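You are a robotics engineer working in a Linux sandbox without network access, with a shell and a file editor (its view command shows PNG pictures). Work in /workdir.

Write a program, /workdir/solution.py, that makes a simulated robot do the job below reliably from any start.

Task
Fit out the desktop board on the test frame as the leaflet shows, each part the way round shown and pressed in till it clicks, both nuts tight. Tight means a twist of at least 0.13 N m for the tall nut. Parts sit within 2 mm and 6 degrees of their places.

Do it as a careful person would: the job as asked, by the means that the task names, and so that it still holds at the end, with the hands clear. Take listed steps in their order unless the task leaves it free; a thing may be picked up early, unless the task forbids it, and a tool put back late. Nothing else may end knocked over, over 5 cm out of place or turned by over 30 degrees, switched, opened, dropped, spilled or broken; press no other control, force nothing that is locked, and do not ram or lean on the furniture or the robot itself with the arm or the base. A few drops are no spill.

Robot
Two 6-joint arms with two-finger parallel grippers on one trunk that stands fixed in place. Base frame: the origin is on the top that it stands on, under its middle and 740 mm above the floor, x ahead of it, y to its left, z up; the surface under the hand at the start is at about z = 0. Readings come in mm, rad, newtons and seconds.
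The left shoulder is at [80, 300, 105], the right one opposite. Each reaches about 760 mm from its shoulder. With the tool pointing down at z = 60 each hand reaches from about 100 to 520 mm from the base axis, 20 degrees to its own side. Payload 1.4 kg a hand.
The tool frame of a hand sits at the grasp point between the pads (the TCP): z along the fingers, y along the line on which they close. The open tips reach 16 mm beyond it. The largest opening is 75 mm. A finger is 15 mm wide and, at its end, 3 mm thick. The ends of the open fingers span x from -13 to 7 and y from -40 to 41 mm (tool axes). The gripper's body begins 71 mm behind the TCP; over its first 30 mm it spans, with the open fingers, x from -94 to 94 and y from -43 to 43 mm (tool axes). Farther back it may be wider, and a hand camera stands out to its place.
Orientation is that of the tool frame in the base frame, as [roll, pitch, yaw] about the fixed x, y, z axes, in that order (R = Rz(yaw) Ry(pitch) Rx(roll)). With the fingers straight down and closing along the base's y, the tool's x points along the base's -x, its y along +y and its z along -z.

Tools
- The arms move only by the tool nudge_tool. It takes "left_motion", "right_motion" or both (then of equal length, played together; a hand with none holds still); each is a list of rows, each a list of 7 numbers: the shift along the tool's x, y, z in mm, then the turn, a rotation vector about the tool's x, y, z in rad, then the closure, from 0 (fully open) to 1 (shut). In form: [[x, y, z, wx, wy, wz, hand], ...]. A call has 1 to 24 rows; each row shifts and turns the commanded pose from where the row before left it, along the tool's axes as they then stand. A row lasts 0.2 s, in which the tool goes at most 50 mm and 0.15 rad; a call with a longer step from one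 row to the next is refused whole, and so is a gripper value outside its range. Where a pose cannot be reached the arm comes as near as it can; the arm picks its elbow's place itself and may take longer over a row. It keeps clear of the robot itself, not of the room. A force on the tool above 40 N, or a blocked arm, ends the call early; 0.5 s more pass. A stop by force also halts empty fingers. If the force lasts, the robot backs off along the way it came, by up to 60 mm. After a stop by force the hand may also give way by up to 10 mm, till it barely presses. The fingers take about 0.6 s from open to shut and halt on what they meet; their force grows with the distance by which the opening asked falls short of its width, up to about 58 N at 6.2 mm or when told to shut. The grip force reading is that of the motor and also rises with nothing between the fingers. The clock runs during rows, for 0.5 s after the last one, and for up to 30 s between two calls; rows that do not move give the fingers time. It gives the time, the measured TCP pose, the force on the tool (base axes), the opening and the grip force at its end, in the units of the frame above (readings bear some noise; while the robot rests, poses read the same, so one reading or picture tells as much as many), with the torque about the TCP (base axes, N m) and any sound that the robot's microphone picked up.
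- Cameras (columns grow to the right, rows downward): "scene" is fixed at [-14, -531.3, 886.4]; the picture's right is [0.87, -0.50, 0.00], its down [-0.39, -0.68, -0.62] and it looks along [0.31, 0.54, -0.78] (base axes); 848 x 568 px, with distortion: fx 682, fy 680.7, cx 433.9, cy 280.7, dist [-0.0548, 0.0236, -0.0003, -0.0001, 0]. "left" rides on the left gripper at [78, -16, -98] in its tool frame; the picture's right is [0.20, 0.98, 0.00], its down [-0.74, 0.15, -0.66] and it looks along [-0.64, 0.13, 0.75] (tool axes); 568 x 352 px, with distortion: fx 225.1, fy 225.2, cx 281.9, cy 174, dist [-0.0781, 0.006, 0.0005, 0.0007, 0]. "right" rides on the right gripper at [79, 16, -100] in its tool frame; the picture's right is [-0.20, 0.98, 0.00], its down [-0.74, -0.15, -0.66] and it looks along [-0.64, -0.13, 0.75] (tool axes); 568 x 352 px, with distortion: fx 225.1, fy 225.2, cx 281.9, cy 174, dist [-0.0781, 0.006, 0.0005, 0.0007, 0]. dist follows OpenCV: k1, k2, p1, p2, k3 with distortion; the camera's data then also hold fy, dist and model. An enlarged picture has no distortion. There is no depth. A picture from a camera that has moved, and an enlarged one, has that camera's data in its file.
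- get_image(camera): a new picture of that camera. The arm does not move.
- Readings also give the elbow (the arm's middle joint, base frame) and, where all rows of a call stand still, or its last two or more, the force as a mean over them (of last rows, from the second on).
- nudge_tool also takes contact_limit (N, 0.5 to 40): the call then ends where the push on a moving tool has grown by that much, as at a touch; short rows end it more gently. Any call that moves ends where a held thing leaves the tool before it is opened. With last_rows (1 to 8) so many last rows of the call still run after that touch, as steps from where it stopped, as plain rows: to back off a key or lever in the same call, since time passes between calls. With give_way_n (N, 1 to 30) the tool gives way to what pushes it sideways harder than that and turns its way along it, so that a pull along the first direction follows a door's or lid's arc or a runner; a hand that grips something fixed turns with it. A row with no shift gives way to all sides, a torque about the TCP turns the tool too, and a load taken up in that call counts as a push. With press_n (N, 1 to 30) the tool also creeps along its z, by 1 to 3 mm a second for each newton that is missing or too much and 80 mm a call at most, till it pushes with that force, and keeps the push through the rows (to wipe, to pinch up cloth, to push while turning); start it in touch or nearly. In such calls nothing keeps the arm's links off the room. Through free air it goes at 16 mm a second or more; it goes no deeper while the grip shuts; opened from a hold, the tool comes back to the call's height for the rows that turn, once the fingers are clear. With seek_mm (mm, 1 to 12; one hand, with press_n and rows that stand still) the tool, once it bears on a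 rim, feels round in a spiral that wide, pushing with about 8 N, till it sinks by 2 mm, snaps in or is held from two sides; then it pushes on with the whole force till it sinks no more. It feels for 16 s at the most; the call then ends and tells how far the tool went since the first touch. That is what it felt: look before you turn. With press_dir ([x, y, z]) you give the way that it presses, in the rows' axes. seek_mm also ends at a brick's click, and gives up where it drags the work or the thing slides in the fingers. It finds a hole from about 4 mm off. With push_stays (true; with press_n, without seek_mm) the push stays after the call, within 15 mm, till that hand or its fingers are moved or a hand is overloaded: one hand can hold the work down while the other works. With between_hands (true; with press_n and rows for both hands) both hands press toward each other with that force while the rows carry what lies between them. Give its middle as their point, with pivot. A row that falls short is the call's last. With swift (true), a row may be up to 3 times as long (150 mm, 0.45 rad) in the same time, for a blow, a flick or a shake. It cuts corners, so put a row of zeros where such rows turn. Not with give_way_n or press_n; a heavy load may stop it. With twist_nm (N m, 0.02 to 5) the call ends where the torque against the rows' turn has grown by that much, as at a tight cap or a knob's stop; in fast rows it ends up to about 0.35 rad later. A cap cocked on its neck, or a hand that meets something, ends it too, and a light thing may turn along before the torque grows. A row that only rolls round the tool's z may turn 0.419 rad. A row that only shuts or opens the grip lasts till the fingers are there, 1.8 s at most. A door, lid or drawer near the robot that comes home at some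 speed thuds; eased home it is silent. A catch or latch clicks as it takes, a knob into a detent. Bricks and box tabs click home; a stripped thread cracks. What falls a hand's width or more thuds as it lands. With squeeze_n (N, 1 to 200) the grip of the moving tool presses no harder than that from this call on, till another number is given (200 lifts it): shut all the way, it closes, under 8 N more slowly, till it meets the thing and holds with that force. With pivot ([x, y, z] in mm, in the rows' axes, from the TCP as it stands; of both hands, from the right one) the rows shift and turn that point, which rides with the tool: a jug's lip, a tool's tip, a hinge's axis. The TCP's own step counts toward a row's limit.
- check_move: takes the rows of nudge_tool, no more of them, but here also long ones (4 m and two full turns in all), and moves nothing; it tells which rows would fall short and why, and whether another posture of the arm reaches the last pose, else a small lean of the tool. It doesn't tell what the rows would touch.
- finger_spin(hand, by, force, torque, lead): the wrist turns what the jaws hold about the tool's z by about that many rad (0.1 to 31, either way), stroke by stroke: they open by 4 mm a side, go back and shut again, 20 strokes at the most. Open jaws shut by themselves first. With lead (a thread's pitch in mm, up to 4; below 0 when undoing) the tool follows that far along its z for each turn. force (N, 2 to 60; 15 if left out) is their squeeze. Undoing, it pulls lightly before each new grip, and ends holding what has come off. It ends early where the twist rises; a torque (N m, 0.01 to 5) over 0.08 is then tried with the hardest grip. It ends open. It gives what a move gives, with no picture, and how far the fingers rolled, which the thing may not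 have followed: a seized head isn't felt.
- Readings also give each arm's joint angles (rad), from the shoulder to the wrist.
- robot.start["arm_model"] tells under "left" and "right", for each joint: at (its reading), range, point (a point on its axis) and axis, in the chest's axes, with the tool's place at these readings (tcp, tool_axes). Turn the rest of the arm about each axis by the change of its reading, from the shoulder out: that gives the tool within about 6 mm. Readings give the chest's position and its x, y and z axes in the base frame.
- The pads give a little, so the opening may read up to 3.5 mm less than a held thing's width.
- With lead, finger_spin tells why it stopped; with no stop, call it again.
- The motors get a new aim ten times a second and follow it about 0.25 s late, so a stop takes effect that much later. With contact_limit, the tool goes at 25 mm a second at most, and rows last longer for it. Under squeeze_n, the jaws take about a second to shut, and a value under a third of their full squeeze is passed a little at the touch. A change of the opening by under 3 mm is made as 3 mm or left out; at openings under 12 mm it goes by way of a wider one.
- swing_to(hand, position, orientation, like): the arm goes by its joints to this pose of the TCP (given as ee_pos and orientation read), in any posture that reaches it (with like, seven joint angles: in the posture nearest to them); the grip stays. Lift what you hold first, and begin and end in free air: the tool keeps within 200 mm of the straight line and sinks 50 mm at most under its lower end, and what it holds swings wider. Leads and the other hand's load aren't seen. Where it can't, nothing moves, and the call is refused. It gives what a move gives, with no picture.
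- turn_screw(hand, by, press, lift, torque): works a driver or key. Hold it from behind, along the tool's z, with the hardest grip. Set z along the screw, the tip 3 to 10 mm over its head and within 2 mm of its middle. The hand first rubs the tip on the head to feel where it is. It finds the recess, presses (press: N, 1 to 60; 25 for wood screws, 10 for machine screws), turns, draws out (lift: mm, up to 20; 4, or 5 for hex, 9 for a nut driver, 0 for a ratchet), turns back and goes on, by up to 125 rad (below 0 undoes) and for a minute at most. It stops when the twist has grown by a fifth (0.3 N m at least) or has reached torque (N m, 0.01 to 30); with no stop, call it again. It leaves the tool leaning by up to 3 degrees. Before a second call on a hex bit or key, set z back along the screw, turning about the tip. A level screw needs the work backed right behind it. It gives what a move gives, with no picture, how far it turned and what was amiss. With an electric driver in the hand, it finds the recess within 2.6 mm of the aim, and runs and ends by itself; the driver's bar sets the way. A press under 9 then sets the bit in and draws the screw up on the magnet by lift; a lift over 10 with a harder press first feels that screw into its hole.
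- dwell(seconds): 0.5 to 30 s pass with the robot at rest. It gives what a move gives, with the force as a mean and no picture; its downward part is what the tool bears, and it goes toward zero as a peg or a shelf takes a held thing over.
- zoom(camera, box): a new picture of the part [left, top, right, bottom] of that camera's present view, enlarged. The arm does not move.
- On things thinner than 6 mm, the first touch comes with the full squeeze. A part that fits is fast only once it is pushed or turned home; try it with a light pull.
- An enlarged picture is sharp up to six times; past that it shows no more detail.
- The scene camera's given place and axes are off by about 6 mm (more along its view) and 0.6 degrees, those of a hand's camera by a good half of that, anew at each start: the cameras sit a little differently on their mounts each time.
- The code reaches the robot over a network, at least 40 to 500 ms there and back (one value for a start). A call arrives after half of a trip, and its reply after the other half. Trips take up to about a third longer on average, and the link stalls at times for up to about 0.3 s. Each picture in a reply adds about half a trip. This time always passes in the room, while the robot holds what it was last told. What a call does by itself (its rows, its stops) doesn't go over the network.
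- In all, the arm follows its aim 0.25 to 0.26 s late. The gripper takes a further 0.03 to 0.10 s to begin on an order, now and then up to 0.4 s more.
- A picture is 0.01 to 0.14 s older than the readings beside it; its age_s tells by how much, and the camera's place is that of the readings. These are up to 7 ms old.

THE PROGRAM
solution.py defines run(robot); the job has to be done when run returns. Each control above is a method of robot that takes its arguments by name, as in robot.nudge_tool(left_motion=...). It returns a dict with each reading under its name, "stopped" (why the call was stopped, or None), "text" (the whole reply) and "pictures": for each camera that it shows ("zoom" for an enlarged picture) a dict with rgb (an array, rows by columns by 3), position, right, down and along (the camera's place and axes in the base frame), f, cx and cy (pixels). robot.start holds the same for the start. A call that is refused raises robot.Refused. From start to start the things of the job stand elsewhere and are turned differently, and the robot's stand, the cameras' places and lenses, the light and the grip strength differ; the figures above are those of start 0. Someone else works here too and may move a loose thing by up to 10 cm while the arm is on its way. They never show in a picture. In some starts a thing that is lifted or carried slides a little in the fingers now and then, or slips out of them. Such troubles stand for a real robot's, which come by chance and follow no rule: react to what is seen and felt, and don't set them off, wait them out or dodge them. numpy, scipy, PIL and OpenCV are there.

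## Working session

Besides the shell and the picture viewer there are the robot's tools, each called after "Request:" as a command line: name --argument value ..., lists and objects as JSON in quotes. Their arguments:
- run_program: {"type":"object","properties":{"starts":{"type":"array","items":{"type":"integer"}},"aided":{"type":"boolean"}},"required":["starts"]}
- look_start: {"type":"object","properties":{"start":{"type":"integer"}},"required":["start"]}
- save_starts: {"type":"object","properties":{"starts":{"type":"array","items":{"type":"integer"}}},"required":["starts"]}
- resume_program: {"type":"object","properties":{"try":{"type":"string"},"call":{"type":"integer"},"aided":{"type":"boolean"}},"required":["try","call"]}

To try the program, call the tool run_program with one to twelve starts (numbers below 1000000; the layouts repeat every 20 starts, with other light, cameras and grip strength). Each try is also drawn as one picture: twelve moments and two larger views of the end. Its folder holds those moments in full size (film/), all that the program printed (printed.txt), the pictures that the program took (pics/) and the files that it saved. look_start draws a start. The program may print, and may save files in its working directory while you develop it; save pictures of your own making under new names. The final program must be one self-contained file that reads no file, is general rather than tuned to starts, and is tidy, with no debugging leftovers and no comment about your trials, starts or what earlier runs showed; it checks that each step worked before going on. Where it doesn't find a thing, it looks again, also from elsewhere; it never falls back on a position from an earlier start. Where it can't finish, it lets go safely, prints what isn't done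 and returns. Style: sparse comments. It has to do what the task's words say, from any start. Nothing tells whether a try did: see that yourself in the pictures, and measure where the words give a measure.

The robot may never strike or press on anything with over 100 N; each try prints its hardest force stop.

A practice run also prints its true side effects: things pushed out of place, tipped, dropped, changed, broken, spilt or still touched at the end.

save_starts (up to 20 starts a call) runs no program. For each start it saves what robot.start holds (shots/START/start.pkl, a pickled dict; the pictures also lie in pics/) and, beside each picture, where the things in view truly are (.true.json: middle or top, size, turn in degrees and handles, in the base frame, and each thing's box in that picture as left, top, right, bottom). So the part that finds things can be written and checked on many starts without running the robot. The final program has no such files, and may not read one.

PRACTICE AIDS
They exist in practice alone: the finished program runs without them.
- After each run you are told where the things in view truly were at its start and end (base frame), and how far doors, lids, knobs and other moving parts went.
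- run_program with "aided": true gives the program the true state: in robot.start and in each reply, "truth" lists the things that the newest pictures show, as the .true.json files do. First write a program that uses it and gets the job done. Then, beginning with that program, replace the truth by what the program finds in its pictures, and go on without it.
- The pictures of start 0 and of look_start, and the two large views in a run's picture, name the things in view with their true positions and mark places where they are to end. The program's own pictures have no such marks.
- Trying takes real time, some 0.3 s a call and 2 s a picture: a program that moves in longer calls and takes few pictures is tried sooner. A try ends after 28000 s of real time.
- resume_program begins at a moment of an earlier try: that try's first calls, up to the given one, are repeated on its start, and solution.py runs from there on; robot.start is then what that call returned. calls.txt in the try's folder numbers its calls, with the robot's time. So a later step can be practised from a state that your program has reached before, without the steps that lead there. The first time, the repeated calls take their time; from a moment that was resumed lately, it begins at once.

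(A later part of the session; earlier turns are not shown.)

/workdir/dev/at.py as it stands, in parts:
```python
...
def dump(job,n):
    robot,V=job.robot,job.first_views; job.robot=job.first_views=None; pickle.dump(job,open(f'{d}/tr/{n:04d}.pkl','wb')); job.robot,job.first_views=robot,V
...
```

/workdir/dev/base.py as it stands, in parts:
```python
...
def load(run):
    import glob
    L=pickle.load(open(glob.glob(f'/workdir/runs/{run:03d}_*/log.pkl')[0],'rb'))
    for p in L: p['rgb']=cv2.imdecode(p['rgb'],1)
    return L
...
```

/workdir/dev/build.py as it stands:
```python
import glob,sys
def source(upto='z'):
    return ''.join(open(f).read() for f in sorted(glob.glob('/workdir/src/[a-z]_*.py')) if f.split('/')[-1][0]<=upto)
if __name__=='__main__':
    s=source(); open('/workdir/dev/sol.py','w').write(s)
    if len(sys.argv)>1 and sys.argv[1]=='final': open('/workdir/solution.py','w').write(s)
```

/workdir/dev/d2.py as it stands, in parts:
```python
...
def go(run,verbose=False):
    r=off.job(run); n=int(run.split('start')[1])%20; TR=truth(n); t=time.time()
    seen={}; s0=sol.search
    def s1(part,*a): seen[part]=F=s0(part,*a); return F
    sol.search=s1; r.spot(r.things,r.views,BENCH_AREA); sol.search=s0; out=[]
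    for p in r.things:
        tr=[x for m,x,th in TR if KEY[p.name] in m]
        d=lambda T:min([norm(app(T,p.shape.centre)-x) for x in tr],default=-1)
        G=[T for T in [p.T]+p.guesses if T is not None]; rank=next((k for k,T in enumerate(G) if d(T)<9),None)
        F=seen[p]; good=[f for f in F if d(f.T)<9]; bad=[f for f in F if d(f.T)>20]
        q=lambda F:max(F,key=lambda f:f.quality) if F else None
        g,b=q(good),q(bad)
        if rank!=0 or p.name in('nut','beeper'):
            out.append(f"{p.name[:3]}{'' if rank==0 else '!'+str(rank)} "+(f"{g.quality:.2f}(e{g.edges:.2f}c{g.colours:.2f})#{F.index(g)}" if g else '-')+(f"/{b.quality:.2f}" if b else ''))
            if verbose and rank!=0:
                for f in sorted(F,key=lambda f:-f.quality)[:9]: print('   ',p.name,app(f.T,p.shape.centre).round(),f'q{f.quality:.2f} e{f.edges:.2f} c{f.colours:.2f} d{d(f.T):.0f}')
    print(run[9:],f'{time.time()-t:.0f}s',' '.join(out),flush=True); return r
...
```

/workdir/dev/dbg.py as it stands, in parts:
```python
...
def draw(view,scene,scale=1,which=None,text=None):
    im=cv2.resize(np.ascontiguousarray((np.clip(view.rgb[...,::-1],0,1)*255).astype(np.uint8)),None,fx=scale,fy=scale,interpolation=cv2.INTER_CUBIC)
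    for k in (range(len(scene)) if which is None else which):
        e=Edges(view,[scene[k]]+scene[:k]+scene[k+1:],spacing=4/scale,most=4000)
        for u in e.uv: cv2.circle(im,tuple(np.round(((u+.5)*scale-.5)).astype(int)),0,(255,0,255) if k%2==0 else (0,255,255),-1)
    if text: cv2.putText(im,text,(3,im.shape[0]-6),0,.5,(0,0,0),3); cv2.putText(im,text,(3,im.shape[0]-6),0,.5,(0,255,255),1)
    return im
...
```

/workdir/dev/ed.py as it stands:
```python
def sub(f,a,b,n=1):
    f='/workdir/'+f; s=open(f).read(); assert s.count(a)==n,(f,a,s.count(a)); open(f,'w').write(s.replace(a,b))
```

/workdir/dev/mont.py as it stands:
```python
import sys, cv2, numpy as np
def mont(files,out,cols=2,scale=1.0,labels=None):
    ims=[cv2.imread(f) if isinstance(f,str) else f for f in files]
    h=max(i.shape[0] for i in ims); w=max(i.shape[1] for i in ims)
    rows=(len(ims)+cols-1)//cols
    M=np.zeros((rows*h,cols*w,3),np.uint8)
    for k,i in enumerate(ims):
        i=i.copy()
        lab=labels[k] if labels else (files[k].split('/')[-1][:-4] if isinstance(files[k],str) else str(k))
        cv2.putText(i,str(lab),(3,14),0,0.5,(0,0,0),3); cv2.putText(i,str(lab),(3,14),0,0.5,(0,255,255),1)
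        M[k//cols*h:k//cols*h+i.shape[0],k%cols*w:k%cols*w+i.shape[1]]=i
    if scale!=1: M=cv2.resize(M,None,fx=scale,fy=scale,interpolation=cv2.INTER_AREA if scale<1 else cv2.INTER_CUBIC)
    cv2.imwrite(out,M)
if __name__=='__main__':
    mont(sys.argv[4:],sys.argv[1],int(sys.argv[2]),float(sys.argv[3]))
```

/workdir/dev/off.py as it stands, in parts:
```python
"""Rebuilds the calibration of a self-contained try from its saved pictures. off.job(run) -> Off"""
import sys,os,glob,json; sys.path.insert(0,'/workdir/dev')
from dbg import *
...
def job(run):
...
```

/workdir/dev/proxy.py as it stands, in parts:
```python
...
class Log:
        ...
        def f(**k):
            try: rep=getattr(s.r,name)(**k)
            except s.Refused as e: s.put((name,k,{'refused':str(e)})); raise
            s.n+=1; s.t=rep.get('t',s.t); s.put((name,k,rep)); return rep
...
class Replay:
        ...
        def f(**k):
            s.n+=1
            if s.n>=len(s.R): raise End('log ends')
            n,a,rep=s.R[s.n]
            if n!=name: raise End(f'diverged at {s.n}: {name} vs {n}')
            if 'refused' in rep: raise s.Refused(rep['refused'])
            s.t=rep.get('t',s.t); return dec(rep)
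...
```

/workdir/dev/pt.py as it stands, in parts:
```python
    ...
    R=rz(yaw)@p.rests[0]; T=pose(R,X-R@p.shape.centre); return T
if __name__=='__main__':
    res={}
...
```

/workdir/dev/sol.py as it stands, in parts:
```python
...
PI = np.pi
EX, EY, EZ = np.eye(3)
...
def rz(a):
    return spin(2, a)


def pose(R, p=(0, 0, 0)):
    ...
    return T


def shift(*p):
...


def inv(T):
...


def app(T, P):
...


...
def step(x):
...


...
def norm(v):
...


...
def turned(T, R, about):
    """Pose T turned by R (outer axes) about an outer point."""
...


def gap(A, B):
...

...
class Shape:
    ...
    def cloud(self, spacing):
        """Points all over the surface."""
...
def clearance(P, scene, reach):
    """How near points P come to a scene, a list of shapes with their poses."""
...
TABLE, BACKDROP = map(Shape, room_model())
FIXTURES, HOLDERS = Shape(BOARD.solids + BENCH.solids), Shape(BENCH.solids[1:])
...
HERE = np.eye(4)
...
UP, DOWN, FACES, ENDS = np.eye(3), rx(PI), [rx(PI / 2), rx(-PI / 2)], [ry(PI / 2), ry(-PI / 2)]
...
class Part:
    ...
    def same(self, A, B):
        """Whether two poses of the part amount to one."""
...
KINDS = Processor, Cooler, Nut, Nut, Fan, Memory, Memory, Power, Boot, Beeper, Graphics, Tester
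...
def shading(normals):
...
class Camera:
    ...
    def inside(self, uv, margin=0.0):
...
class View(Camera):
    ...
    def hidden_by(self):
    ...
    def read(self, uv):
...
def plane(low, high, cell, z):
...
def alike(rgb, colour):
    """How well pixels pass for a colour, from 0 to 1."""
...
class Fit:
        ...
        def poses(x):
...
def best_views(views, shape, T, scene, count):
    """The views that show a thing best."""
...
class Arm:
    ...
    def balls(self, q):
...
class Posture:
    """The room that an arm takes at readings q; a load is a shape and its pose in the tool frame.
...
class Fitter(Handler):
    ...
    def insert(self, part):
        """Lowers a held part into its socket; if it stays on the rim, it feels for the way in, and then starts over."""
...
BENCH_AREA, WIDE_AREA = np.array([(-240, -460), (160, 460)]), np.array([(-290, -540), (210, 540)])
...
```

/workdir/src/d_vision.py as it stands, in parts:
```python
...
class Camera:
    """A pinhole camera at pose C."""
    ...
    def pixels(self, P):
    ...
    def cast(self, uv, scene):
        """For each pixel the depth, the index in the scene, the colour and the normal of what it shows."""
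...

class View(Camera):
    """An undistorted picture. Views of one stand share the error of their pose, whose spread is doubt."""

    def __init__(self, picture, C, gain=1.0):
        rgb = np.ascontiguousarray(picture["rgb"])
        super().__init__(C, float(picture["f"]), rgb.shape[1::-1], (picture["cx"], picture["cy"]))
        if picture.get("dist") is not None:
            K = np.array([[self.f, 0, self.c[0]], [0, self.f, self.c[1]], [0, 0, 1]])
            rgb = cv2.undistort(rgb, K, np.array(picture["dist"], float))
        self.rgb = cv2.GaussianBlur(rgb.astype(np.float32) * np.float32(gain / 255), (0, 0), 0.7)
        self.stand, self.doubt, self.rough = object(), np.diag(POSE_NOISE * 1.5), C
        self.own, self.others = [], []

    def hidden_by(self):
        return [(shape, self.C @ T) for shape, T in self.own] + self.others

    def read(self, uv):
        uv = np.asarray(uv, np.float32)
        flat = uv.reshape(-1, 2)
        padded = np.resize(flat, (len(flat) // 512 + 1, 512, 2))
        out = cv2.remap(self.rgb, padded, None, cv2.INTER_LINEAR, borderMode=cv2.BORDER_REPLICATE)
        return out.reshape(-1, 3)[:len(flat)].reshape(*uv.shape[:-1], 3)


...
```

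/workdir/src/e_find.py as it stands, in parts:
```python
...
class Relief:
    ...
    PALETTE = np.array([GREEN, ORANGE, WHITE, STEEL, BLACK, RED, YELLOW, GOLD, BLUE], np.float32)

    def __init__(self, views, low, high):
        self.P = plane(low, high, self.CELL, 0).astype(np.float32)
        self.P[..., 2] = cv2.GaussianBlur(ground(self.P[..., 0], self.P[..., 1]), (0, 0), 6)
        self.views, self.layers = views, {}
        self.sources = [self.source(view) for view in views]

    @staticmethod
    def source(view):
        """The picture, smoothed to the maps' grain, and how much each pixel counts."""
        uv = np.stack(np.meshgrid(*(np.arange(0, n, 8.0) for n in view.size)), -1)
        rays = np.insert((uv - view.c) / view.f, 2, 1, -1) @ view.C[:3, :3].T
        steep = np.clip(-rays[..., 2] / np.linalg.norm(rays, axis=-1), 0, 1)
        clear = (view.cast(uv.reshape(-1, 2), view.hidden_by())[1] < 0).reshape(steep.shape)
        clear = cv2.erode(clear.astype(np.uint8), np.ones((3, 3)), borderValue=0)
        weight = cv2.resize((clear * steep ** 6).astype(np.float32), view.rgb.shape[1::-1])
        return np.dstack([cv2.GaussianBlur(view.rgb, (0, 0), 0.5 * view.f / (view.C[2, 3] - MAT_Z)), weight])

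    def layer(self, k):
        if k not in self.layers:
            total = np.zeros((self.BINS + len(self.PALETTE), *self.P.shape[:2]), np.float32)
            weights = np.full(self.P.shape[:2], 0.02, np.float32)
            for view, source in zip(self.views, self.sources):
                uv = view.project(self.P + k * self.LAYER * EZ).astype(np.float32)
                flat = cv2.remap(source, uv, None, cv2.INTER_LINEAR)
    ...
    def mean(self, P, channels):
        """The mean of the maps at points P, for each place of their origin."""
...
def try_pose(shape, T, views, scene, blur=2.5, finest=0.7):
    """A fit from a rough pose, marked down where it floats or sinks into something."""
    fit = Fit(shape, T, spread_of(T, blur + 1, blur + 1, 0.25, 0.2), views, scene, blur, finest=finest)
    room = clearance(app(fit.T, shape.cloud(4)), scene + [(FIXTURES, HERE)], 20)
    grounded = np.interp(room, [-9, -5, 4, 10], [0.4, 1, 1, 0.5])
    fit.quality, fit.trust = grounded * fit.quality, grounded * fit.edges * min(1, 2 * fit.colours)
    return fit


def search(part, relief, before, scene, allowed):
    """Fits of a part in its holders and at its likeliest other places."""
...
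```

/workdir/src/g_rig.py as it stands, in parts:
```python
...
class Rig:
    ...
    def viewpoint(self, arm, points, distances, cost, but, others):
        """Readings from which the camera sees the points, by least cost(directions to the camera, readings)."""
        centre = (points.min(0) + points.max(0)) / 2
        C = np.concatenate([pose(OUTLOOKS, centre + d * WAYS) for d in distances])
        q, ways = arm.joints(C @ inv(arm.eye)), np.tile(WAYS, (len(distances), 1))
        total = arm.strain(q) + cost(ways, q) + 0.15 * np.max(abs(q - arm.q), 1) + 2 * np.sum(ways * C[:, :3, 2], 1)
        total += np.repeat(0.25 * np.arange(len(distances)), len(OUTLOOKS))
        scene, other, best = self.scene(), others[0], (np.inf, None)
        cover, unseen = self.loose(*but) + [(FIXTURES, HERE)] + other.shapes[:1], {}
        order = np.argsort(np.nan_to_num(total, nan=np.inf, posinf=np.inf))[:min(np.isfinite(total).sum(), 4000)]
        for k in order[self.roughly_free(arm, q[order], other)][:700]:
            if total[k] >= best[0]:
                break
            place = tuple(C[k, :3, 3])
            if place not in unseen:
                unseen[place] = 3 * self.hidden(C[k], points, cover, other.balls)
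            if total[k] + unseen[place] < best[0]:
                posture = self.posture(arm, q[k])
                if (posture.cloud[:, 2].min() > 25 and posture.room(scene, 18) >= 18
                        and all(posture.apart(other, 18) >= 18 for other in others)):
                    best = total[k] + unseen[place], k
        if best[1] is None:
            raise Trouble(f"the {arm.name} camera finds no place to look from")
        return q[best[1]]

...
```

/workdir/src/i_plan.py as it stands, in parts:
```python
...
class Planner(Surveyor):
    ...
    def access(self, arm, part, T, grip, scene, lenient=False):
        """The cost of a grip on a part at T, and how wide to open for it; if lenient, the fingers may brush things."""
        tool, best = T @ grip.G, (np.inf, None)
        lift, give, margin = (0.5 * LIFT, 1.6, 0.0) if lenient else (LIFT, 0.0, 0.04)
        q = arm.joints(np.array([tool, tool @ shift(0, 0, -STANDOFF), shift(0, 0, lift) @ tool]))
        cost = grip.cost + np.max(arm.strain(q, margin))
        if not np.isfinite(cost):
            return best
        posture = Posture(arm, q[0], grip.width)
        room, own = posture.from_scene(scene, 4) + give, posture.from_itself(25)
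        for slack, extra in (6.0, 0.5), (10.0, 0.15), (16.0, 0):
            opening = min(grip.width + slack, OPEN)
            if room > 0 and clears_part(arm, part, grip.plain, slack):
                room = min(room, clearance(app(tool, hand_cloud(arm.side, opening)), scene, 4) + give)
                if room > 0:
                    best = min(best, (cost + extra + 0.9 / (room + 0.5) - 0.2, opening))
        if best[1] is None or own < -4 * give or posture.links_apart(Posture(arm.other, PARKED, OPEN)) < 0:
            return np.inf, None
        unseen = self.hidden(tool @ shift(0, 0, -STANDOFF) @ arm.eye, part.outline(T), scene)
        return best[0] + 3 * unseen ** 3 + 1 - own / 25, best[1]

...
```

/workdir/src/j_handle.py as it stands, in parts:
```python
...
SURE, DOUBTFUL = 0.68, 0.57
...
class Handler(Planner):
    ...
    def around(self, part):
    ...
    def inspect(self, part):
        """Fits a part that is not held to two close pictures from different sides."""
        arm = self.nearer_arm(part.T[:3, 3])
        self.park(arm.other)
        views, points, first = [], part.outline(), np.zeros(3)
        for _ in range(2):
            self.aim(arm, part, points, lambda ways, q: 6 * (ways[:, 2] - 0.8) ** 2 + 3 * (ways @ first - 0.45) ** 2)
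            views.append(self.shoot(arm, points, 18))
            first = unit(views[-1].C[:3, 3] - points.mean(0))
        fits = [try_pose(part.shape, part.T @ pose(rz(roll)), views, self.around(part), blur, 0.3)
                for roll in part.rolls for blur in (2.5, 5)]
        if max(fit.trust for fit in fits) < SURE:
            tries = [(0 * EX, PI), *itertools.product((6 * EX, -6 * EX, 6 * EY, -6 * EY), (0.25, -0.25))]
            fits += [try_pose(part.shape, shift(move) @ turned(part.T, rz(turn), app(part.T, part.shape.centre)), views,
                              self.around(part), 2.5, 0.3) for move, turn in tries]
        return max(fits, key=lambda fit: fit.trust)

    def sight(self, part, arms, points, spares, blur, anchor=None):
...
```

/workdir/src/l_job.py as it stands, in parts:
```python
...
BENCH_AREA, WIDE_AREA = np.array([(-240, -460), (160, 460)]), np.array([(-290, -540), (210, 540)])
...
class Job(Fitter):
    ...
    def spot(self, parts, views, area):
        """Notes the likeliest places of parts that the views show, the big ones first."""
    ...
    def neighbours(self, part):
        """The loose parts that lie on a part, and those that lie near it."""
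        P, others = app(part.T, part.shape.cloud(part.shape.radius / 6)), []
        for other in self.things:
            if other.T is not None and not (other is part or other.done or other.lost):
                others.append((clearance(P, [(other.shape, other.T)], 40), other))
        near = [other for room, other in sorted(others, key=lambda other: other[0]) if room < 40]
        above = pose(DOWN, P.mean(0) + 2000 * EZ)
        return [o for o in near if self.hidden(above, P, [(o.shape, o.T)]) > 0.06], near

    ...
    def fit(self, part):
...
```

View /tmp/a.png

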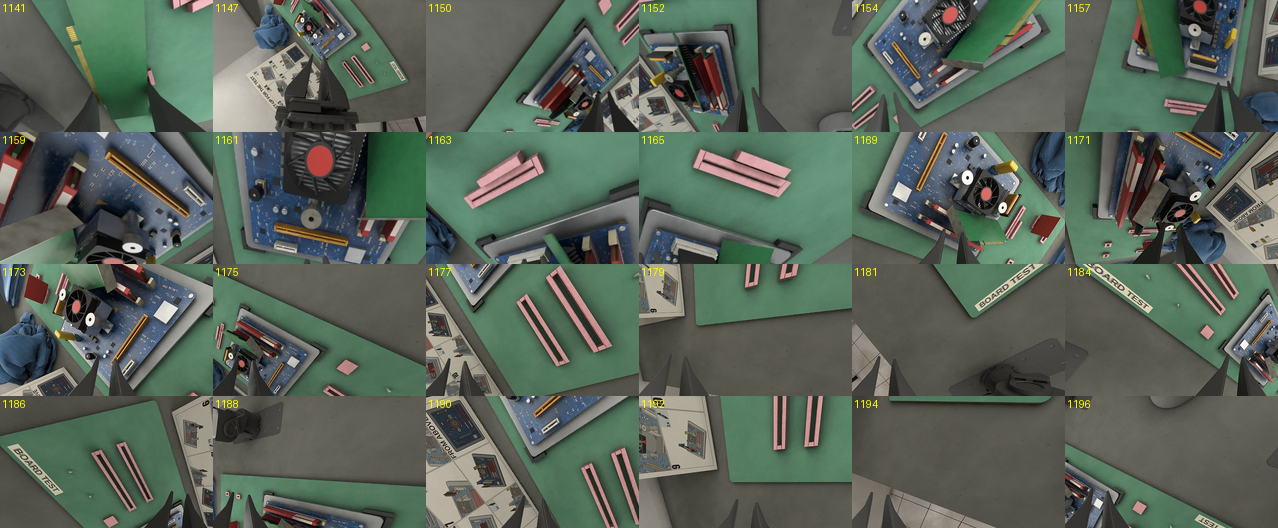

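```bash
cd /workdir; python3 - <<'E'
import sys; sys.path.insert(0,'/workdir/dev')
from ed import sub
# hidden becomes a plain function of the vision part
sub('src/g_rig.py','''    @staticmethod
    def hidden(C, points, cover, balls=((0, 0, -1e4),)):
        """The share of the points that a camera at C cannot see."""
        camera, P = Camera(C, 225.0), app(inv(C), points)
        behind = camera.cast(camera.pixels(P), cover)[0] < P[:, 2] - 2
        B = app(inv(C), balls)
        t = np.clip(P @ B.T / np.sum(P * P, 1, keepdims=True), 0, 1)
        return np.mean(behind | (np.linalg.norm(t[..., None] * P[:, None] - B, axis=-1).min(1) < Posture.LINK))

''','')
sub('src/d_vision.py','''class View(Camera):''','''def hidden(C, points, cover, balls=((0, 0, -1e4),), radius=0.0):
    """The share of the points that a camera at C cannot see for a scene or some balls."""
    camera, P = Camera(C, 225.0), app(inv(C), points)
    behind = camera.cast(camera.pixels(P), cover)[0] < P[:, 2] - 2
    B = app(inv(C), balls)
    t = np.clip(P @ B.T / np.sum(P * P, 1, keepdims=True), 0, 1)
    return np.mean(behind | (np.linalg.norm(t[..., None] * P[:, None] - B, axis=-1).min(1) < radius))


def covered(points, cover):
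    """The share of the points that lie under things of a scene."""
    return hidden(pose(DOWN, points.mean(0) + 2000 * EZ), points, cover)


class View(Camera):''')
sub('src/g_rig.py','3 * self.hidden(C[k], points, cover, other.balls)','3 * hidden(C[k], points, cover, other.balls, Posture.LINK)')
sub('src/i_plan.py','self.hidden(','hidden(')
sub('src/j_handle.py','self.hidden(','hidden(')
sub('src/l_job.py','''        above = pose(DOWN, P.mean(0) + 2000 * EZ)
        return [o for o in near if self.hidden(above, P, [(o.shape, o.T)]) > 0.06], near''','''        return [other for other in near if covered(P, [(other.shape, other.T)]) > 0.06], near''')
sub('src/e_find.py','''    room = clearance(app(fit.T, shape.cloud(4)), scene + [(FIXTURES, HERE)], 20)
    grounded = np.interp(room, [-9, -5, 4, 10], [0.4, 1, 1, 0.5])
    fit.quality, fit.trust = grounded * fit.quality, grounded * fit.edges * min(1, 2 * fit.colours)
    return fit
''','''    room = clearance(app(fit.T, shape.cloud(4)), scene + [(FIXTURES, HERE)], 20)
    buried = covered(app(fit.T, shape.cloud(shape.radius / 4)) + 3 * EZ,
                     [(FIXTURES, HERE), (TABLE, HERE), (BACKDROP, shift(18 * EX))])
    likely = np.interp(room, [-9, -5, 4, 10], [0.4, 1, 1, 0.5]) * np.interp(buried, [0.15, 0.6], [1, 0.5])
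    fit.quality, fit.trust = likely * fit.quality, likely * fit.edges * min(1 - 0.08 * shape.shiny, 2 * fit.colours)
    return fit
''')
sub('src/j_handle.py','''        fits = [try_pose(part.shape, part.T @ pose(rz(roll)), views, self.around(part), blur, 0.3)
                for roll in part.rolls for blur in (2.5, 5)]
        if max(fit.trust for fit in fits) < SURE:
            tries = [(0 * EX, PI), *itertools.product((6 * EX, -6 * EX, 6 * EY, -6 * EY), (0.25, -0.25))]
            fits += [try_pose(part.shape, shift(move) @ turned(part.T, rz(turn), app(part.T, part.shape.centre)), views,
                              self.around(part), 2.5, 0.3) for move, turn in tries]
        return max(fits, key=lambda fit: fit.trust)
''','''        return self.study(part, views)

    def study(self, part, views):
        """The most trusted fit near a part's pose; if that is poor, from many starts and with less faith in the cameras."""
        shape, scene, centre = part.shape, self.around(part), shift(part.shape.centre)
        best = max((try_pose(shape, part.T @ pose(rz(roll)), views, scene, blur, 0.3)
                    for roll in part.rolls for blur in (2.5, 5)), key=lambda fit: fit.trust)
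        for view in views:
            view.doubt = np.diag(np.repeat([1.5, 0.008], 3))
        for k in range(40):
            if best.trust > SURE + 0.08 * bool(k) or best.trust < 0.25 and k > 12:
                break
            T = (part.T, best.T)[k % 2]
            T = turned(T, rz(PI * (k % 6 > 3)), app(T, shape.centre)) @ centre
            T = T @ step(self.chance.normal(0, np.repeat([2.5, 4 / shape.radius], 3))) @ inv(centre)
            best = max(best, try_pose(shape, T, views, scene, (2.5, 4)[k // 2 % 2], 0.3), key=lambda fit: fit.trust)
        return best
''')
E
grep -n "hidden\b\|hidden(" src/*.py dev/hooks.py dev/full.py | head -30; python3 dev/build.py; python3 dev/lint.py
cat > /tmp/s1.py <<'E'
import sys; sys.path.insert(0,'/workdir/dev')
import off
from det import *
r=off.job('032_start108'); r.spot(r.things,r.views,BENCH_AREA)
for p in r.things[:10]: p.T=p.seat
g=r.things[10]; g.T=None
ns=[n for n in sorted(r.files) if 1148<n<1230 and not 1158<n<1168]
V=[r.view(n,None,True,20) for n in ns]
print([(v.n,v.arm.name,v.reg) for v in V])
for v in V: v.rgb=v.rgb.astype(np.float16); v.arm=None
pickle.dump((V,[p.T for p in r.things]),open('/workdir/dev/offc/v108.pkl','wb'))
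E
python3 /tmp/s1.py
```

```text
src/d_vision.py:61:def hidden(C, points, cover, balls=((0, 0, -1e4),), radius=0.0):
src/d_vision.py:72:    return hidden(pose(DOWN, points.mean(0) + 2000 * EZ), points, cover)
src/g_rig.py:254:                unseen[place] = 3 * hidden(C[k], points, cover, other.balls, Posture.LINK)
src/i_plan.py:56:        unseen = hidden(tool @ shift(0, 0, -STANDOFF) @ arm.eye, part.outline(T), scene)
src/j_handle.py:106:            blind = not part.holder and hidden(arm.tool @ arm.eye, part.outline(), self.loose(part)) > 0.7
unused: []
long lines: [] lines 2500
[(1150, 'right', np.True_), (1152, 'right', np.True_), (1154, 'right', np.True_), (1157, 'right', np.True_), (1169, 'left', np.True_), (1171, 'left', np.True_), (1173, 'left', np.True_), (1175, 'left', np.True_), (1177, 'left', np.True_), (1179, 'left', np.True_), (1181, 'left', np.True_), (1184, 'left', np.True_), (1186, 'left', np.True_), (1188, 'left', np.True_), (1190, 'left', np.True_), (1192, 'left', np.True_), (1194, 'left', np.True_), (1196, 'left', np.True_), (1199, 'right', np.True_), (1201, 'right', np.True_), (1204, 'right', np.True_), (1206, 'right', np.True_), (1208, 'right', np.True_), (1210, 'right', np.True_), (1212, 'right', np.True_), (1215, 'right', np.True_), (1217, 'right', np.True_), (1219, 'right', np.True_), (1222, 'right', np.True_), (1224, 'right', np.True_), (1226, 'right', np.True_), (1228, 'right', np.True_)]
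```

```bash
cd /workdir; cat > dev/strewn.py <<'E'
import sys; sys.path.insert(0,'/workdir/dev')
from dbg import *

def skin(shape, T, leans, spacing):
    """Points that a shape at T shows from afar, with their own colours and their normals."""
    size, found = 4 * shape.radius + 60, []
    uv = plane((0, 0), (size, size), spacing, 0)[..., :2].reshape(-1, 2)
    for lean in leans:
        camera = Camera(pose(lean) @ pose(DOWN, (0, 0, 2000)), 4000, (size, size))
        depth, which, colour, normal = camera.cast(uv, [(shape, T)])
        P = app(camera.C, np.insert((uv - camera.c) / camera.f, 2, 1, 1) * depth[:, None])
        found.append(np.c_[P, colour / shading(normal), normal][which == 0])
    return np.split(np.vstack(found), 3, 1)


class Clues:
    """By how much each spot of a view is likelier to show one of some colours than what is known to be there."""

    def __init__(self, view, palette, scene):
        self.view, uv = view, plane((0, 0), view.size, 2, 0)[..., :2]
        depth, _, known, _ = view.cast(uv.reshape(-1, 2), scene + [(FIXTURES, HERE)] + view.hidden_by())
        rgb, known = view.read(uv), np.nan_to_num(known).reshape(*uv.shape[:2], 3)
        usual = cv2.dilate(np.maximum(alike(rgb, known), alike(rgb, 0.6 * known)), np.ones((3, 3)))
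        self.odds = np.log((alike(rgb[..., None, :], 0.9 * palette) + 0.1) / (usual[..., None] + 0.1))
        self.depth = depth.reshape(usual.shape)

    def weigh(self, T, P, N, tints):
        """The sum of the odds over the points P with normals N, for many poses."""
        M, total = (inv(self.view.C) @ T).astype(np.float32), np.zeros(len(T))
        k = np.flatnonzero(self.view.inside(self.view.pixels(M[:, :3, 3]), -40))
        R = np.swapaxes(M[k, :3, :3], 1, 2)
        Q = P @ R + M[k, None, :3, 3]
        uv = self.view.pixels(Q)
        i, j = np.moveaxis(np.clip(uv / 2 + 0.5, 0, np.array(self.depth.shape) - 1).astype(int), -1, 0)
        facing = np.maximum(-np.sum(N @ R * Q, -1) / Q[..., 2], 0) * self.view.inside(uv)
        total[k] = np.sum(facing * np.where(Q[..., 2] < self.depth[i, j] + 3, self.odds[i, j, tints], -0.2), 1)
        return total

    def places(self, chance, count):
        """Random points in front of the likely spots."""
        odds = np.maximum(self.odds.max(-1), 0) ** 2 * (self.depth < 600) + 1e-9
        i, j = np.unravel_index(chance.choice(odds.size, count, p=odds.ravel() / odds.sum()), odds.shape)
        rays = np.insert((2 * np.c_[i, j] - self.view.c) / self.view.f, 2, 1, 1)
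        return app(self.view.C, rays * (self.depth[i, j] - chance.exponential(20, count))[:, None])


def strewn(shape, views, scene, area, chance, n0=24000, log=None):
    """Poses of a shape that may lie any way: random ones that climb to where its colours are seen."""
    P, colours, N = skin(shape, shift(-shape.centre), [UP, DOWN, *FACES, *ENDS], shape.radius / 3.5)
    P, N = np.float32(P), np.float32(N)
    palette, tints = np.unique(colours.round(2), axis=0, return_inverse=True)
    clues = [Clues(view, palette, scene) for view in views]
    X = np.vstack([clue.places(chance, n0 // len(clues)) for clue in clues])
    X = X[np.all((X[:, :2] > area[0]) & (X[:, :2] < area[1]), 1)]
    R = Rotation.random(len(X), chance).as_matrix()
    T = pose(R, X - (R @ P[chance.integers(len(P), size=len(X)), :, None])[..., 0])
    weigh = lambda T: sum(clue.weigh(T, P, N, tints) for clue in clues)
    score = weigh(T)
    for reach in np.geomspace(0.35, 0.04, 70):
        keep = np.argsort(-score)[:int(3e4 * reach ** 2) + 150]
        T, score = T[keep], score[keep]
        x = chance.normal(0, reach, (len(T), 6)) * chance.uniform(0, 1, (len(T), 6))
        moved = T @ pose(Rotation.from_rotvec(x[:, 3:]).as_matrix(), 0.7 * shape.radius * x[:, :3])
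        new = weigh(moved)
        T, score = np.where((new > score)[:, None, None], moved, T), np.maximum(new, score)
    k = np.argsort(-score)
    return T[k] @ shift(-shape.centre), score[k], len(P)

if __name__=='__main__':
    V,Ts=pickle.load(open('/workdir/dev/offc/v108.pkl','rb'))
    for v in V: v.rgb=v.rgb.astype(np.float32)
    things=[K() for K in KINDS]; g=things[10]
    scene=[(TABLE,HERE)]+[(p.shape,T) for p,T in zip(things,Ts) if T is not None]
    V=V[:4] if sys.argv[1]=='n' else V[4:]
    for seed in range(int(sys.argv[2])):
        t=time.time(); T,s,n=strewn(g.shape,V,scene,WIDE_AREA,np.random.default_rng(seed)); print('time',time.time()-t,n)
        kept=[]
        for A,x in zip(T,s):
            if len(kept)<6 and not any(g.same(A,B) for B in kept):
                kept.append(A); W=best_views(V,g.shape,A,scene,3); f=try_pose(g.shape,A,W,scene,4)
                print(' ',round(x),app(A,g.shape.centre).round(),A[:3,2],A[:3,0],'->',app(f.T,g.shape.centre).round(),f'q{f.quality:.2f} e{f.edges:.2f} c{f.colours:.2f}')
        if not seed:
            ims=[draw(v,[(g.shape,T[0])]) for v in best_views(V,g.shape,T[0],scene,4)]; ims+=[0*ims[0]]*(4-len(ims))
            cv2.imwrite('/tmp/a.png',np.vstack([np.hstack(ims[:2]),np.hstack(ims[2:])]))
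E
python3 dev/strewn.py n 3
```

```text
time 2.740476608276367 151
  109 [-43. -65.  35.] [-0.63 -0.37  0.68] [ 0.29 -0.93 -0.23] -> [-41. -63.  38.] q0.21 e0.32 c0.41
  99 [-46. -54.  37.] [-0.62 -0.44  0.65] [ 0.34 -0.9  -0.28] -> [-42. -53.  38.] q0.18 e0.34 c0.37
  97 [-36. -65.  25.] [ 0.67  0.35 -0.66] [-0.3   0.93  0.19] -> [-39. -62.  27.] q0.35 e0.47 c0.57
  96 [-42. -53.  25.] [ 0.61  0.43 -0.67] [-0.35  0.9   0.26] -> [-41. -59.  24.] q0.32 e0.45 c0.52
  92 [-36. -60.  33.] [-0.7  -0.43  0.57] [ 0.31 -0.9  -0.31] -> [-37. -61.  35.] q0.25 e0.39 c0.49
  91 [-40. -59.  19.] [ 0.62  0.5  -0.61] [-0.34  0.86  0.37] -> [-41. -60.  21.] q0.39 e0.55 c0.52
time 3.0345499515533447 151
  107 [-43. -67.  33.] [-0.62 -0.38  0.69] [ 0.31 -0.92 -0.24] -> [-43. -62.  35.] q0.17 e0.28 c0.37
  101 [-39. -63.  25.] [ 0.63  0.39 -0.67] [-0.34  0.92  0.21] -> [-37. -63.  26.] q0.24 e0.37 c0.43
  100 [-47. -51.  40.] [-0.67 -0.35  0.66] [ 0.29 -0.93 -0.21] -> [-42. -53.  38.] q0.18 e0.33 c0.38
  96 [-43. -55.  20.] [ 0.57  0.46 -0.68] [-0.34  0.88  0.32] -> [-43. -57.  21.] q0.38 e0.54 c0.51
  89 [-41. -66.  42.] [-0.72 -0.29  0.64] [ 0.31 -0.95 -0.08] -> [-39. -63.  43.] q0.18 e0.27 c0.46
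  87 [-40. -75.  31.] [-0.67 -0.16  0.72] [ 0.17 -0.98 -0.07] -> [-40. -73.  33.] q0.14 e0.23 c0.37
time 2.7987349033355713 151
  106 [-43. -62.  35.] [-0.66 -0.43  0.62] [ 0.29 -0.9  -0.32] -> [-40. -60.  38.] q0.20 e0.37 c0.45
  101 [-38. -65.  25.] [ 0.61  0.4  -0.68] [-0.32  0.92  0.24] -> [-38. -67.  30.] q0.32 e0.42 c0.58
  100 [-47. -54.  37.] [-0.62 -0.33  0.71] [ 0.28 -0.94 -0.2 ] -> [-42. -53.  38.] q0.18 e0.33 c0.37
  93 [-41. -76.  34.] [-0.68 -0.19  0.71] [ 0.18 -0.98 -0.1 ] -> [-38. -69.  39.] q0.22 e0.34 c0.49
  92 [-43. -60.  21.] [ 0.59  0.29 -0.75] [-0.3   0.95  0.12] -> [-41. -59.  23.] q0.32 e0.45 c0.51
  89 [-37. -75.  19.] [ 0.6   0.36 -0.72] [-0.27  0.93  0.24] -> [-37. -72.  20.] q0.33 e0.46 c0.53
```

View /tmp/a.png

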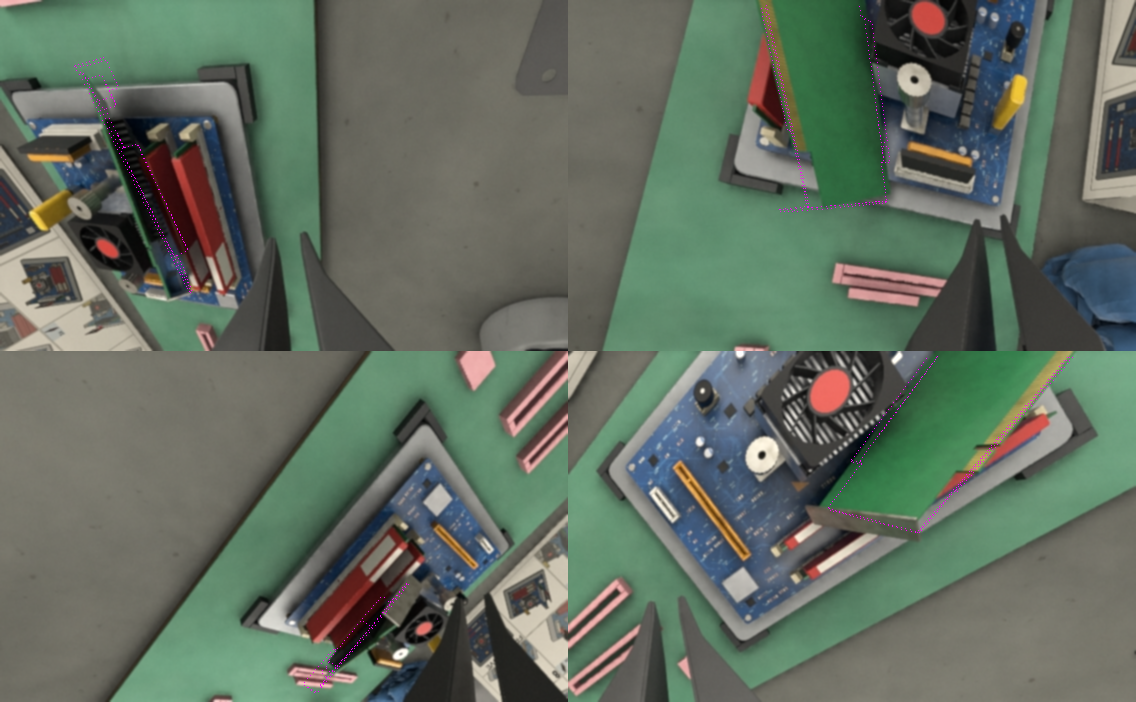

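```bash
cd /workdir; cat > /tmp/s2.py <<'E'
import sys; sys.path.insert(0,'/workdir/dev')
from strewn import *
V,Ts=pickle.load(open('/workdir/dev/offc/v108.pkl','rb'))
for v in V: v.rgb=v.rgb.astype(np.float32)
things=[K() for K in KINDS]; g=things[10]; shape=g.shape
scene=[(TABLE,HERE)]+[(p.shape,T) for p,T in zip(things,Ts) if T is not None]
W=V[:4]; print(V[3].read([[260,80],[280,180],[100,150],[400,330],[205,60]]), V[2].read([[370,100],[480,30],[200,310]]))
ch=np.random.default_rng(0)
T,s,n=strewn(shape,W,scene,WIDE_AREA,ch)
kept=[]; centre=shift(shape.centre)
for A,x in zip(T,s):
    if len(kept)<6 and not any(g.same(A,B) for B in kept):
        kept.append(A); best=try_pose(shape,A,W,scene,4); t=time.time()
        for k in range(16):
            S=best.T@centre@step(ch.normal(0,np.repeat([6,6/shape.radius],3)))@inv(centre)
            best=max(best,try_pose(shape,S,W,scene,4),key=lambda f:f.quality)
        f=best; print(round(x),app(f.T,shape.centre).round(),f.T[:3,2],f'q{f.quality:.2f} e{f.edges:.2f} c{f.colours:.2f}',round(time.time()-t,1))
        if len(kept)==1 or f.quality>B0.quality: B0=f
pickle.dump(B0.T,open('/workdir/dev/offc/t108.pkl','wb'))
ims=[draw(v,[(shape,B0.T)]) for v in W]
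cv2.imwrite('/tmp/a.png',np.vstack([np.hstack(ims[:2]),np.hstack(ims[2:])]))
E
python3 /tmp/s2.py
```

```text
[[0.19 0.4  0.25]
 [0.18 0.41 0.24]
 [0.37 0.53 0.42]
 [0.19 0.19 0.18]
 [0.33 0.41 0.24]] [[0.26 0.51 0.33]
 [0.54 0.6  0.38]
 [0.4  0.56 0.44]]
109 [-44. -59.  41.] [-0.85 -0.28  0.44] q0.21 e0.35 c0.35 6.0
99 [-42. -51.  46.] [-0.75 -0.44  0.49] q0.27 e0.40 c0.44 6.6
97 [-43. -58.  21.] [ 0.67  0.42 -0.61] q0.34 e0.51 c0.44 4.8
96 [-44. -55.   8.] [ 0.78  0.42 -0.47] q0.38 e0.55 c0.50 5.7
92 [-40. -64.  43.] [-0.64 -0.47  0.6 ] q0.28 e0.41 c0.47 4.9
91 [-39. -60.  37.] [ 0.57  0.46 -0.68] q0.56 e0.71 c0.62 4.7
```

View /tmp/a.png

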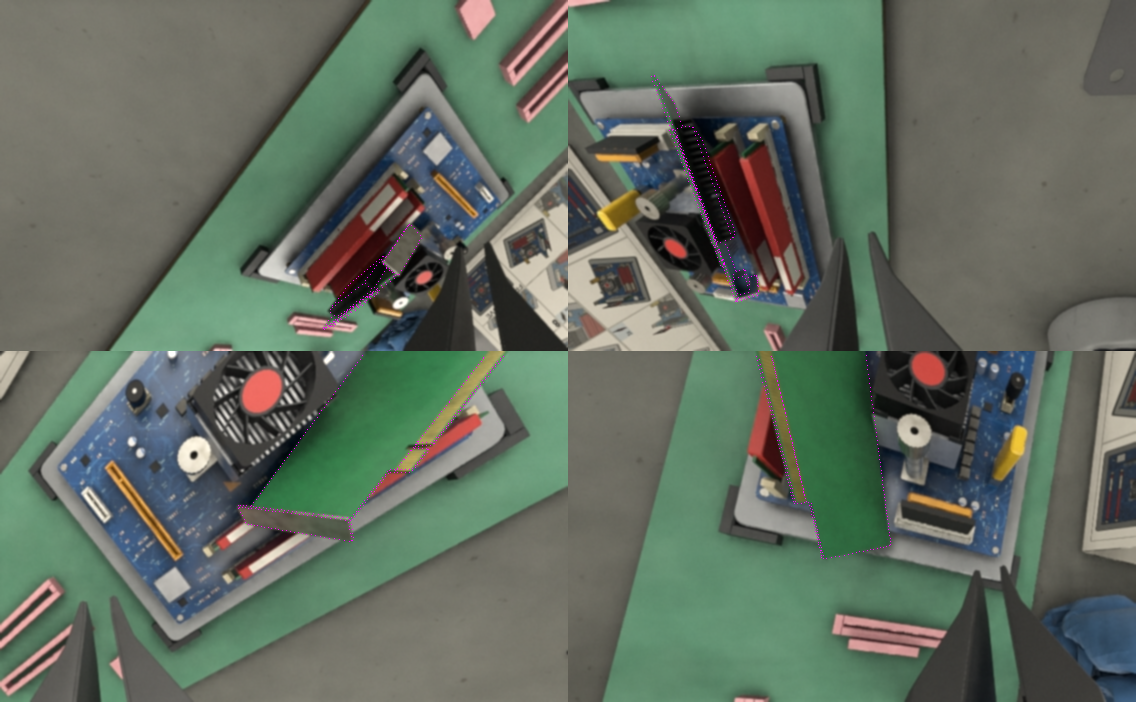

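```bash
cd /workdir; python3 - <<'E'
import sys; sys.path.insert(0,'/workdir/dev')
from ed import sub
sub('dev/strewn.py',"facing = np.maximum(-np.sum(N @ R * Q, -1) / Q[..., 2], 0) * self.view.inside(uv)","facing = np.maximum(-np.sum(N @ R * Q, -1), 0) * 6e4 / np.maximum(Q[..., 2], 100) ** 3 * self.view.inside(uv)")
sub('dev/strewn.py',"shape.radius / 3.5)","shape.radius / 5)")
sub('dev/strewn.py',"        if not seed:","        if not seed and len(sys.argv)>3:")
sub('dev/strewn.py',"f'q{f.quality:.2f} e{f.edges:.2f} c{f.colours:.2f}')","f'q{f.quality:.2f} e{f.edges:.2f} c{f.colours:.2f}',np.round(gap(f.T,T0),2))")
sub('dev/strewn.py',"    for seed in","    T0=pickle.load(open('/workdir/dev/offc/t108.pkl','rb'))\n    for seed in")
sub('dev/strewn.py',"len(kept)<6","len(kept)<5")
E
python3 dev/strewn.py n 3 > /tmp/o1 & python3 dev/strewn.py e 2 > /tmp/o2; wait; cat /tmp/o1 /tmp/o2
```

```text
time 11.741705656051636 346
  639 [-38. -68.  30.] [ 0.58  0.39 -0.72] [-0.31  0.92  0.24] -> [-38. -60.  37.] q0.57 e0.71 c0.64 [0.64 0.  ]
  610 [-36. -56.  39.] [ 0.67  0.49 -0.55] [-0.29  0.86  0.41] -> [-38. -60.  37.] q0.57 e0.71 c0.64 [0.55 0.  ]
  608 [-41. -57.  29.] [ 0.65  0.42 -0.64] [-0.27  0.91  0.32] -> [-40. -59.  24.] q0.31 e0.44 c0.52 [16.87  0.24]
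  606 [-42. -50.  36.] [ 0.64  0.44 -0.63] [-0.3   0.9   0.33] -> [-41. -53.  39.] q0.43 e0.56 c0.58 [7.81 0.01]
  605 [-38. -62.  36.] [-0.56 -0.46  0.69] [ 0.26 -0.89 -0.38] -> [-38. -61.  40.] q0.27 e0.42 c0.49 [64.32  3.13]
time 10.695868015289307 346
  599 [-37. -59.  36.] [ 0.67  0.48 -0.56] [-0.33  0.87  0.36] -> [-38. -60.  37.] q0.57 e0.71 c0.64 [0.56 0.  ]
  574 [-37. -67.  30.] [-0.51 -0.49  0.71] [ 0.29 -0.87 -0.4 ] -> [-38. -62.  35.] q0.28 e0.40 c0.49 [68.53  3.14]
  563 [-41. -51.  36.] [ 0.64  0.49 -0.58] [-0.32  0.87  0.38] -> [-40. -57.  35.] q0.51 e0.64 c0.63 [4.05 0.01]
  549 [-34. -62.  45.] [ 0.67  0.43 -0.6 ] [-0.36  0.9   0.24] -> [-38. -60.  37.] q0.57 e0.71 c0.64 [0.44 0.  ]
  541 [-32. -60.  37.] [-0.71 -0.48  0.52] [ 0.27 -0.86 -0.43] -> [-36. -59.  38.] q0.18 e0.43 c0.51 [68.19  3.14]
time 12.638238191604614 346
  621 [-40. -58.  35.] [ 0.62  0.35 -0.7 ] [-0.31  0.93  0.19] -> [-40. -57.  35.] q0.51 e0.64 c0.63 [3.87 0.01]
  620 [-36. -64.  35.] [-0.62 -0.44  0.64] [ 0.25 -0.89 -0.37] -> [-38. -61.  41.] q0.29 e0.45 c0.49 [63.98  3.13]
  613 [-40. -64.  27.] [ 0.66  0.33 -0.67] [-0.34  0.93  0.12] -> [-39. -62.  28.] q0.34 e0.44 c0.57 [10.63  0.3 ]
  590 [-42. -50.  34.] [ 0.64  0.39 -0.66] [-0.28  0.92  0.28] -> [-40. -55.  35.] q0.49 e0.62 c0.63 [5.32 0.01]
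  587 [-36. -67.  34.] [ 0.59  0.35 -0.73] [-0.36  0.92  0.15] -> [-38. -61.  37.] q0.45 e0.57 c0.63 [0.68 0.05]
time 28.686959981918335 346
  552 [-32. -76.  26.] [-0.45 -0.69  0.56] [ 0.41 -0.72 -0.56] -> [-33. -80.  25.] q0.21 e0.29 c0.50 [71.68  2.95]
  489 [-28. -72.  17.] [-0.54 -0.7   0.46] [ 0.4 -0.7 -0.6] -> [-29. -76.  22.] q0.11 e0.24 c0.48 [74.7   2.89]
  457 [-31. -71.  13.] [ 0.65  0.54 -0.54] [-0.3   0.83  0.47] -> [-33. -74.  20.] q0.19 e0.28 c0.48 [30.5   0.23]
  435 [-30. -66.  24.] [-0.57 -0.67  0.48] [ 0.34 -0.72 -0.61] -> [-34. -68.  34.] q0.21 e0.31 c0.47 [66.35  2.94]
  396 [-27. -62.  14.] [-0.3  -0.92  0.27] [ 0.48 -0.39 -0.79] -> [-34. -62.  12.] q0.04 e0.20 c0.50 [81.85  2.54]
time 26.26537823677063 346
  503 [-29. -78.  15.] [-0.42 -0.78  0.47] [ 0.42 -0.62 -0.66] -> [-28. -84.  14.] q0.07 e0.27 c0.50 [81.21  2.88]
  488 [-33. -79.  16.] [ 0.55  0.67 -0.5 ] [-0.39  0.73  0.56] -> [-32. -82.  14.] q0.15 e0.29 c0.43 [42.3   0.32]
  459 [-33. -82.  27.] [ 0.58  0.42 -0.7 ] [-0.29  0.91  0.3 ] -> [-34. -80.  23.] q0.26 e0.35 c0.53 [26.03  0.04]
  456 [-42. -58.  32.] [ 0.58  0.45 -0.68] [-0.26  0.89  0.36] -> [-40. -59.  33.] q0.34 e0.41 c0.67 [5.49 0.08]
  415 [-22. -82.   2.] [-0.52 -0.69  0.5 ] [ 0.41 -0.72 -0.56] -> [-24. -90.  20.] q0.13 e0.26 c0.45 [79.69  3.04]
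```

```bash
cd /workdir; cat > /tmp/s3.py <<'E'
import sys; sys.path.insert(0,'/workdir/dev')
from strewn import *
V,Ts=pickle.load(open('/workdir/dev/offc/v108.pkl','rb'))
for v in V: v.rgb=v.rgb.astype(np.float32)
things=[K() for K in KINDS]; g=things[10]; shape=g.shape
scene=[(TABLE,HERE)]+[(p.shape,T) for p,T in zip(things,Ts) if T is not None]
T0=pickle.load(open('/workdir/dev/offc/t108.pkl','rb'))
T,s,n=strewn(shape,V[4:],scene,WIDE_AREA,np.random.default_rng(0))
P, colours, N = skin(shape, shift(-shape.centre), [UP, DOWN, *FACES, *ENDS], shape.radius / 5)
palette, tints = np.unique(colours.round(2), axis=0, return_inverse=True); print(palette,np.bincount(tints))
ims=[]
for v in V[4:]:
    c=Clues(v,palette,scene); w=c.weigh(np.array([T0,T[0]])@shift(shape.centre),P,N,tints)
    if abs(w).max()>8:
        print(v.n,w.round())
        if len(ims)<12:
            o=np.clip(c.odds.max(-1).T*100+40,0,255).astype(np.uint8)
            ims+=[cv2.resize(draw(v,[(shape,T0),(shape,T[0])],text=str(v.n)),(398,246),interpolation=cv2.INTER_AREA),cv2.resize(cv2.cvtColor(o,8),(398,246))]
ims+=[0*ims[0]]*(-len(ims)%4)
cv2.imwrite('/tmp/a.png',np.vstack([np.hstack(ims[i:i+4]) for i in range(0,len(ims),4)]))
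E
python3 /tmp/s3.py
```

```text
[[0.14 0.14 0.14]
 [0.27 0.43 0.66]
 [0.33 0.58 0.36]
 [0.75 0.73 0.7 ]
 [0.85 0.75 0.42]] [ 77   5 220  22  22]
1169 [62. 26.]
1171 [ 15. -14.]
1173 [ 13. -19.]
1184 [ 9. -3.]
1199 [125. 127.]
1201 [18. 24.]
1204 [126. 182.]
1206 [-1. 31.]
1215 [-3. -9.]
1219 [ 8. 44.]
1222 [  0. 155.]
```

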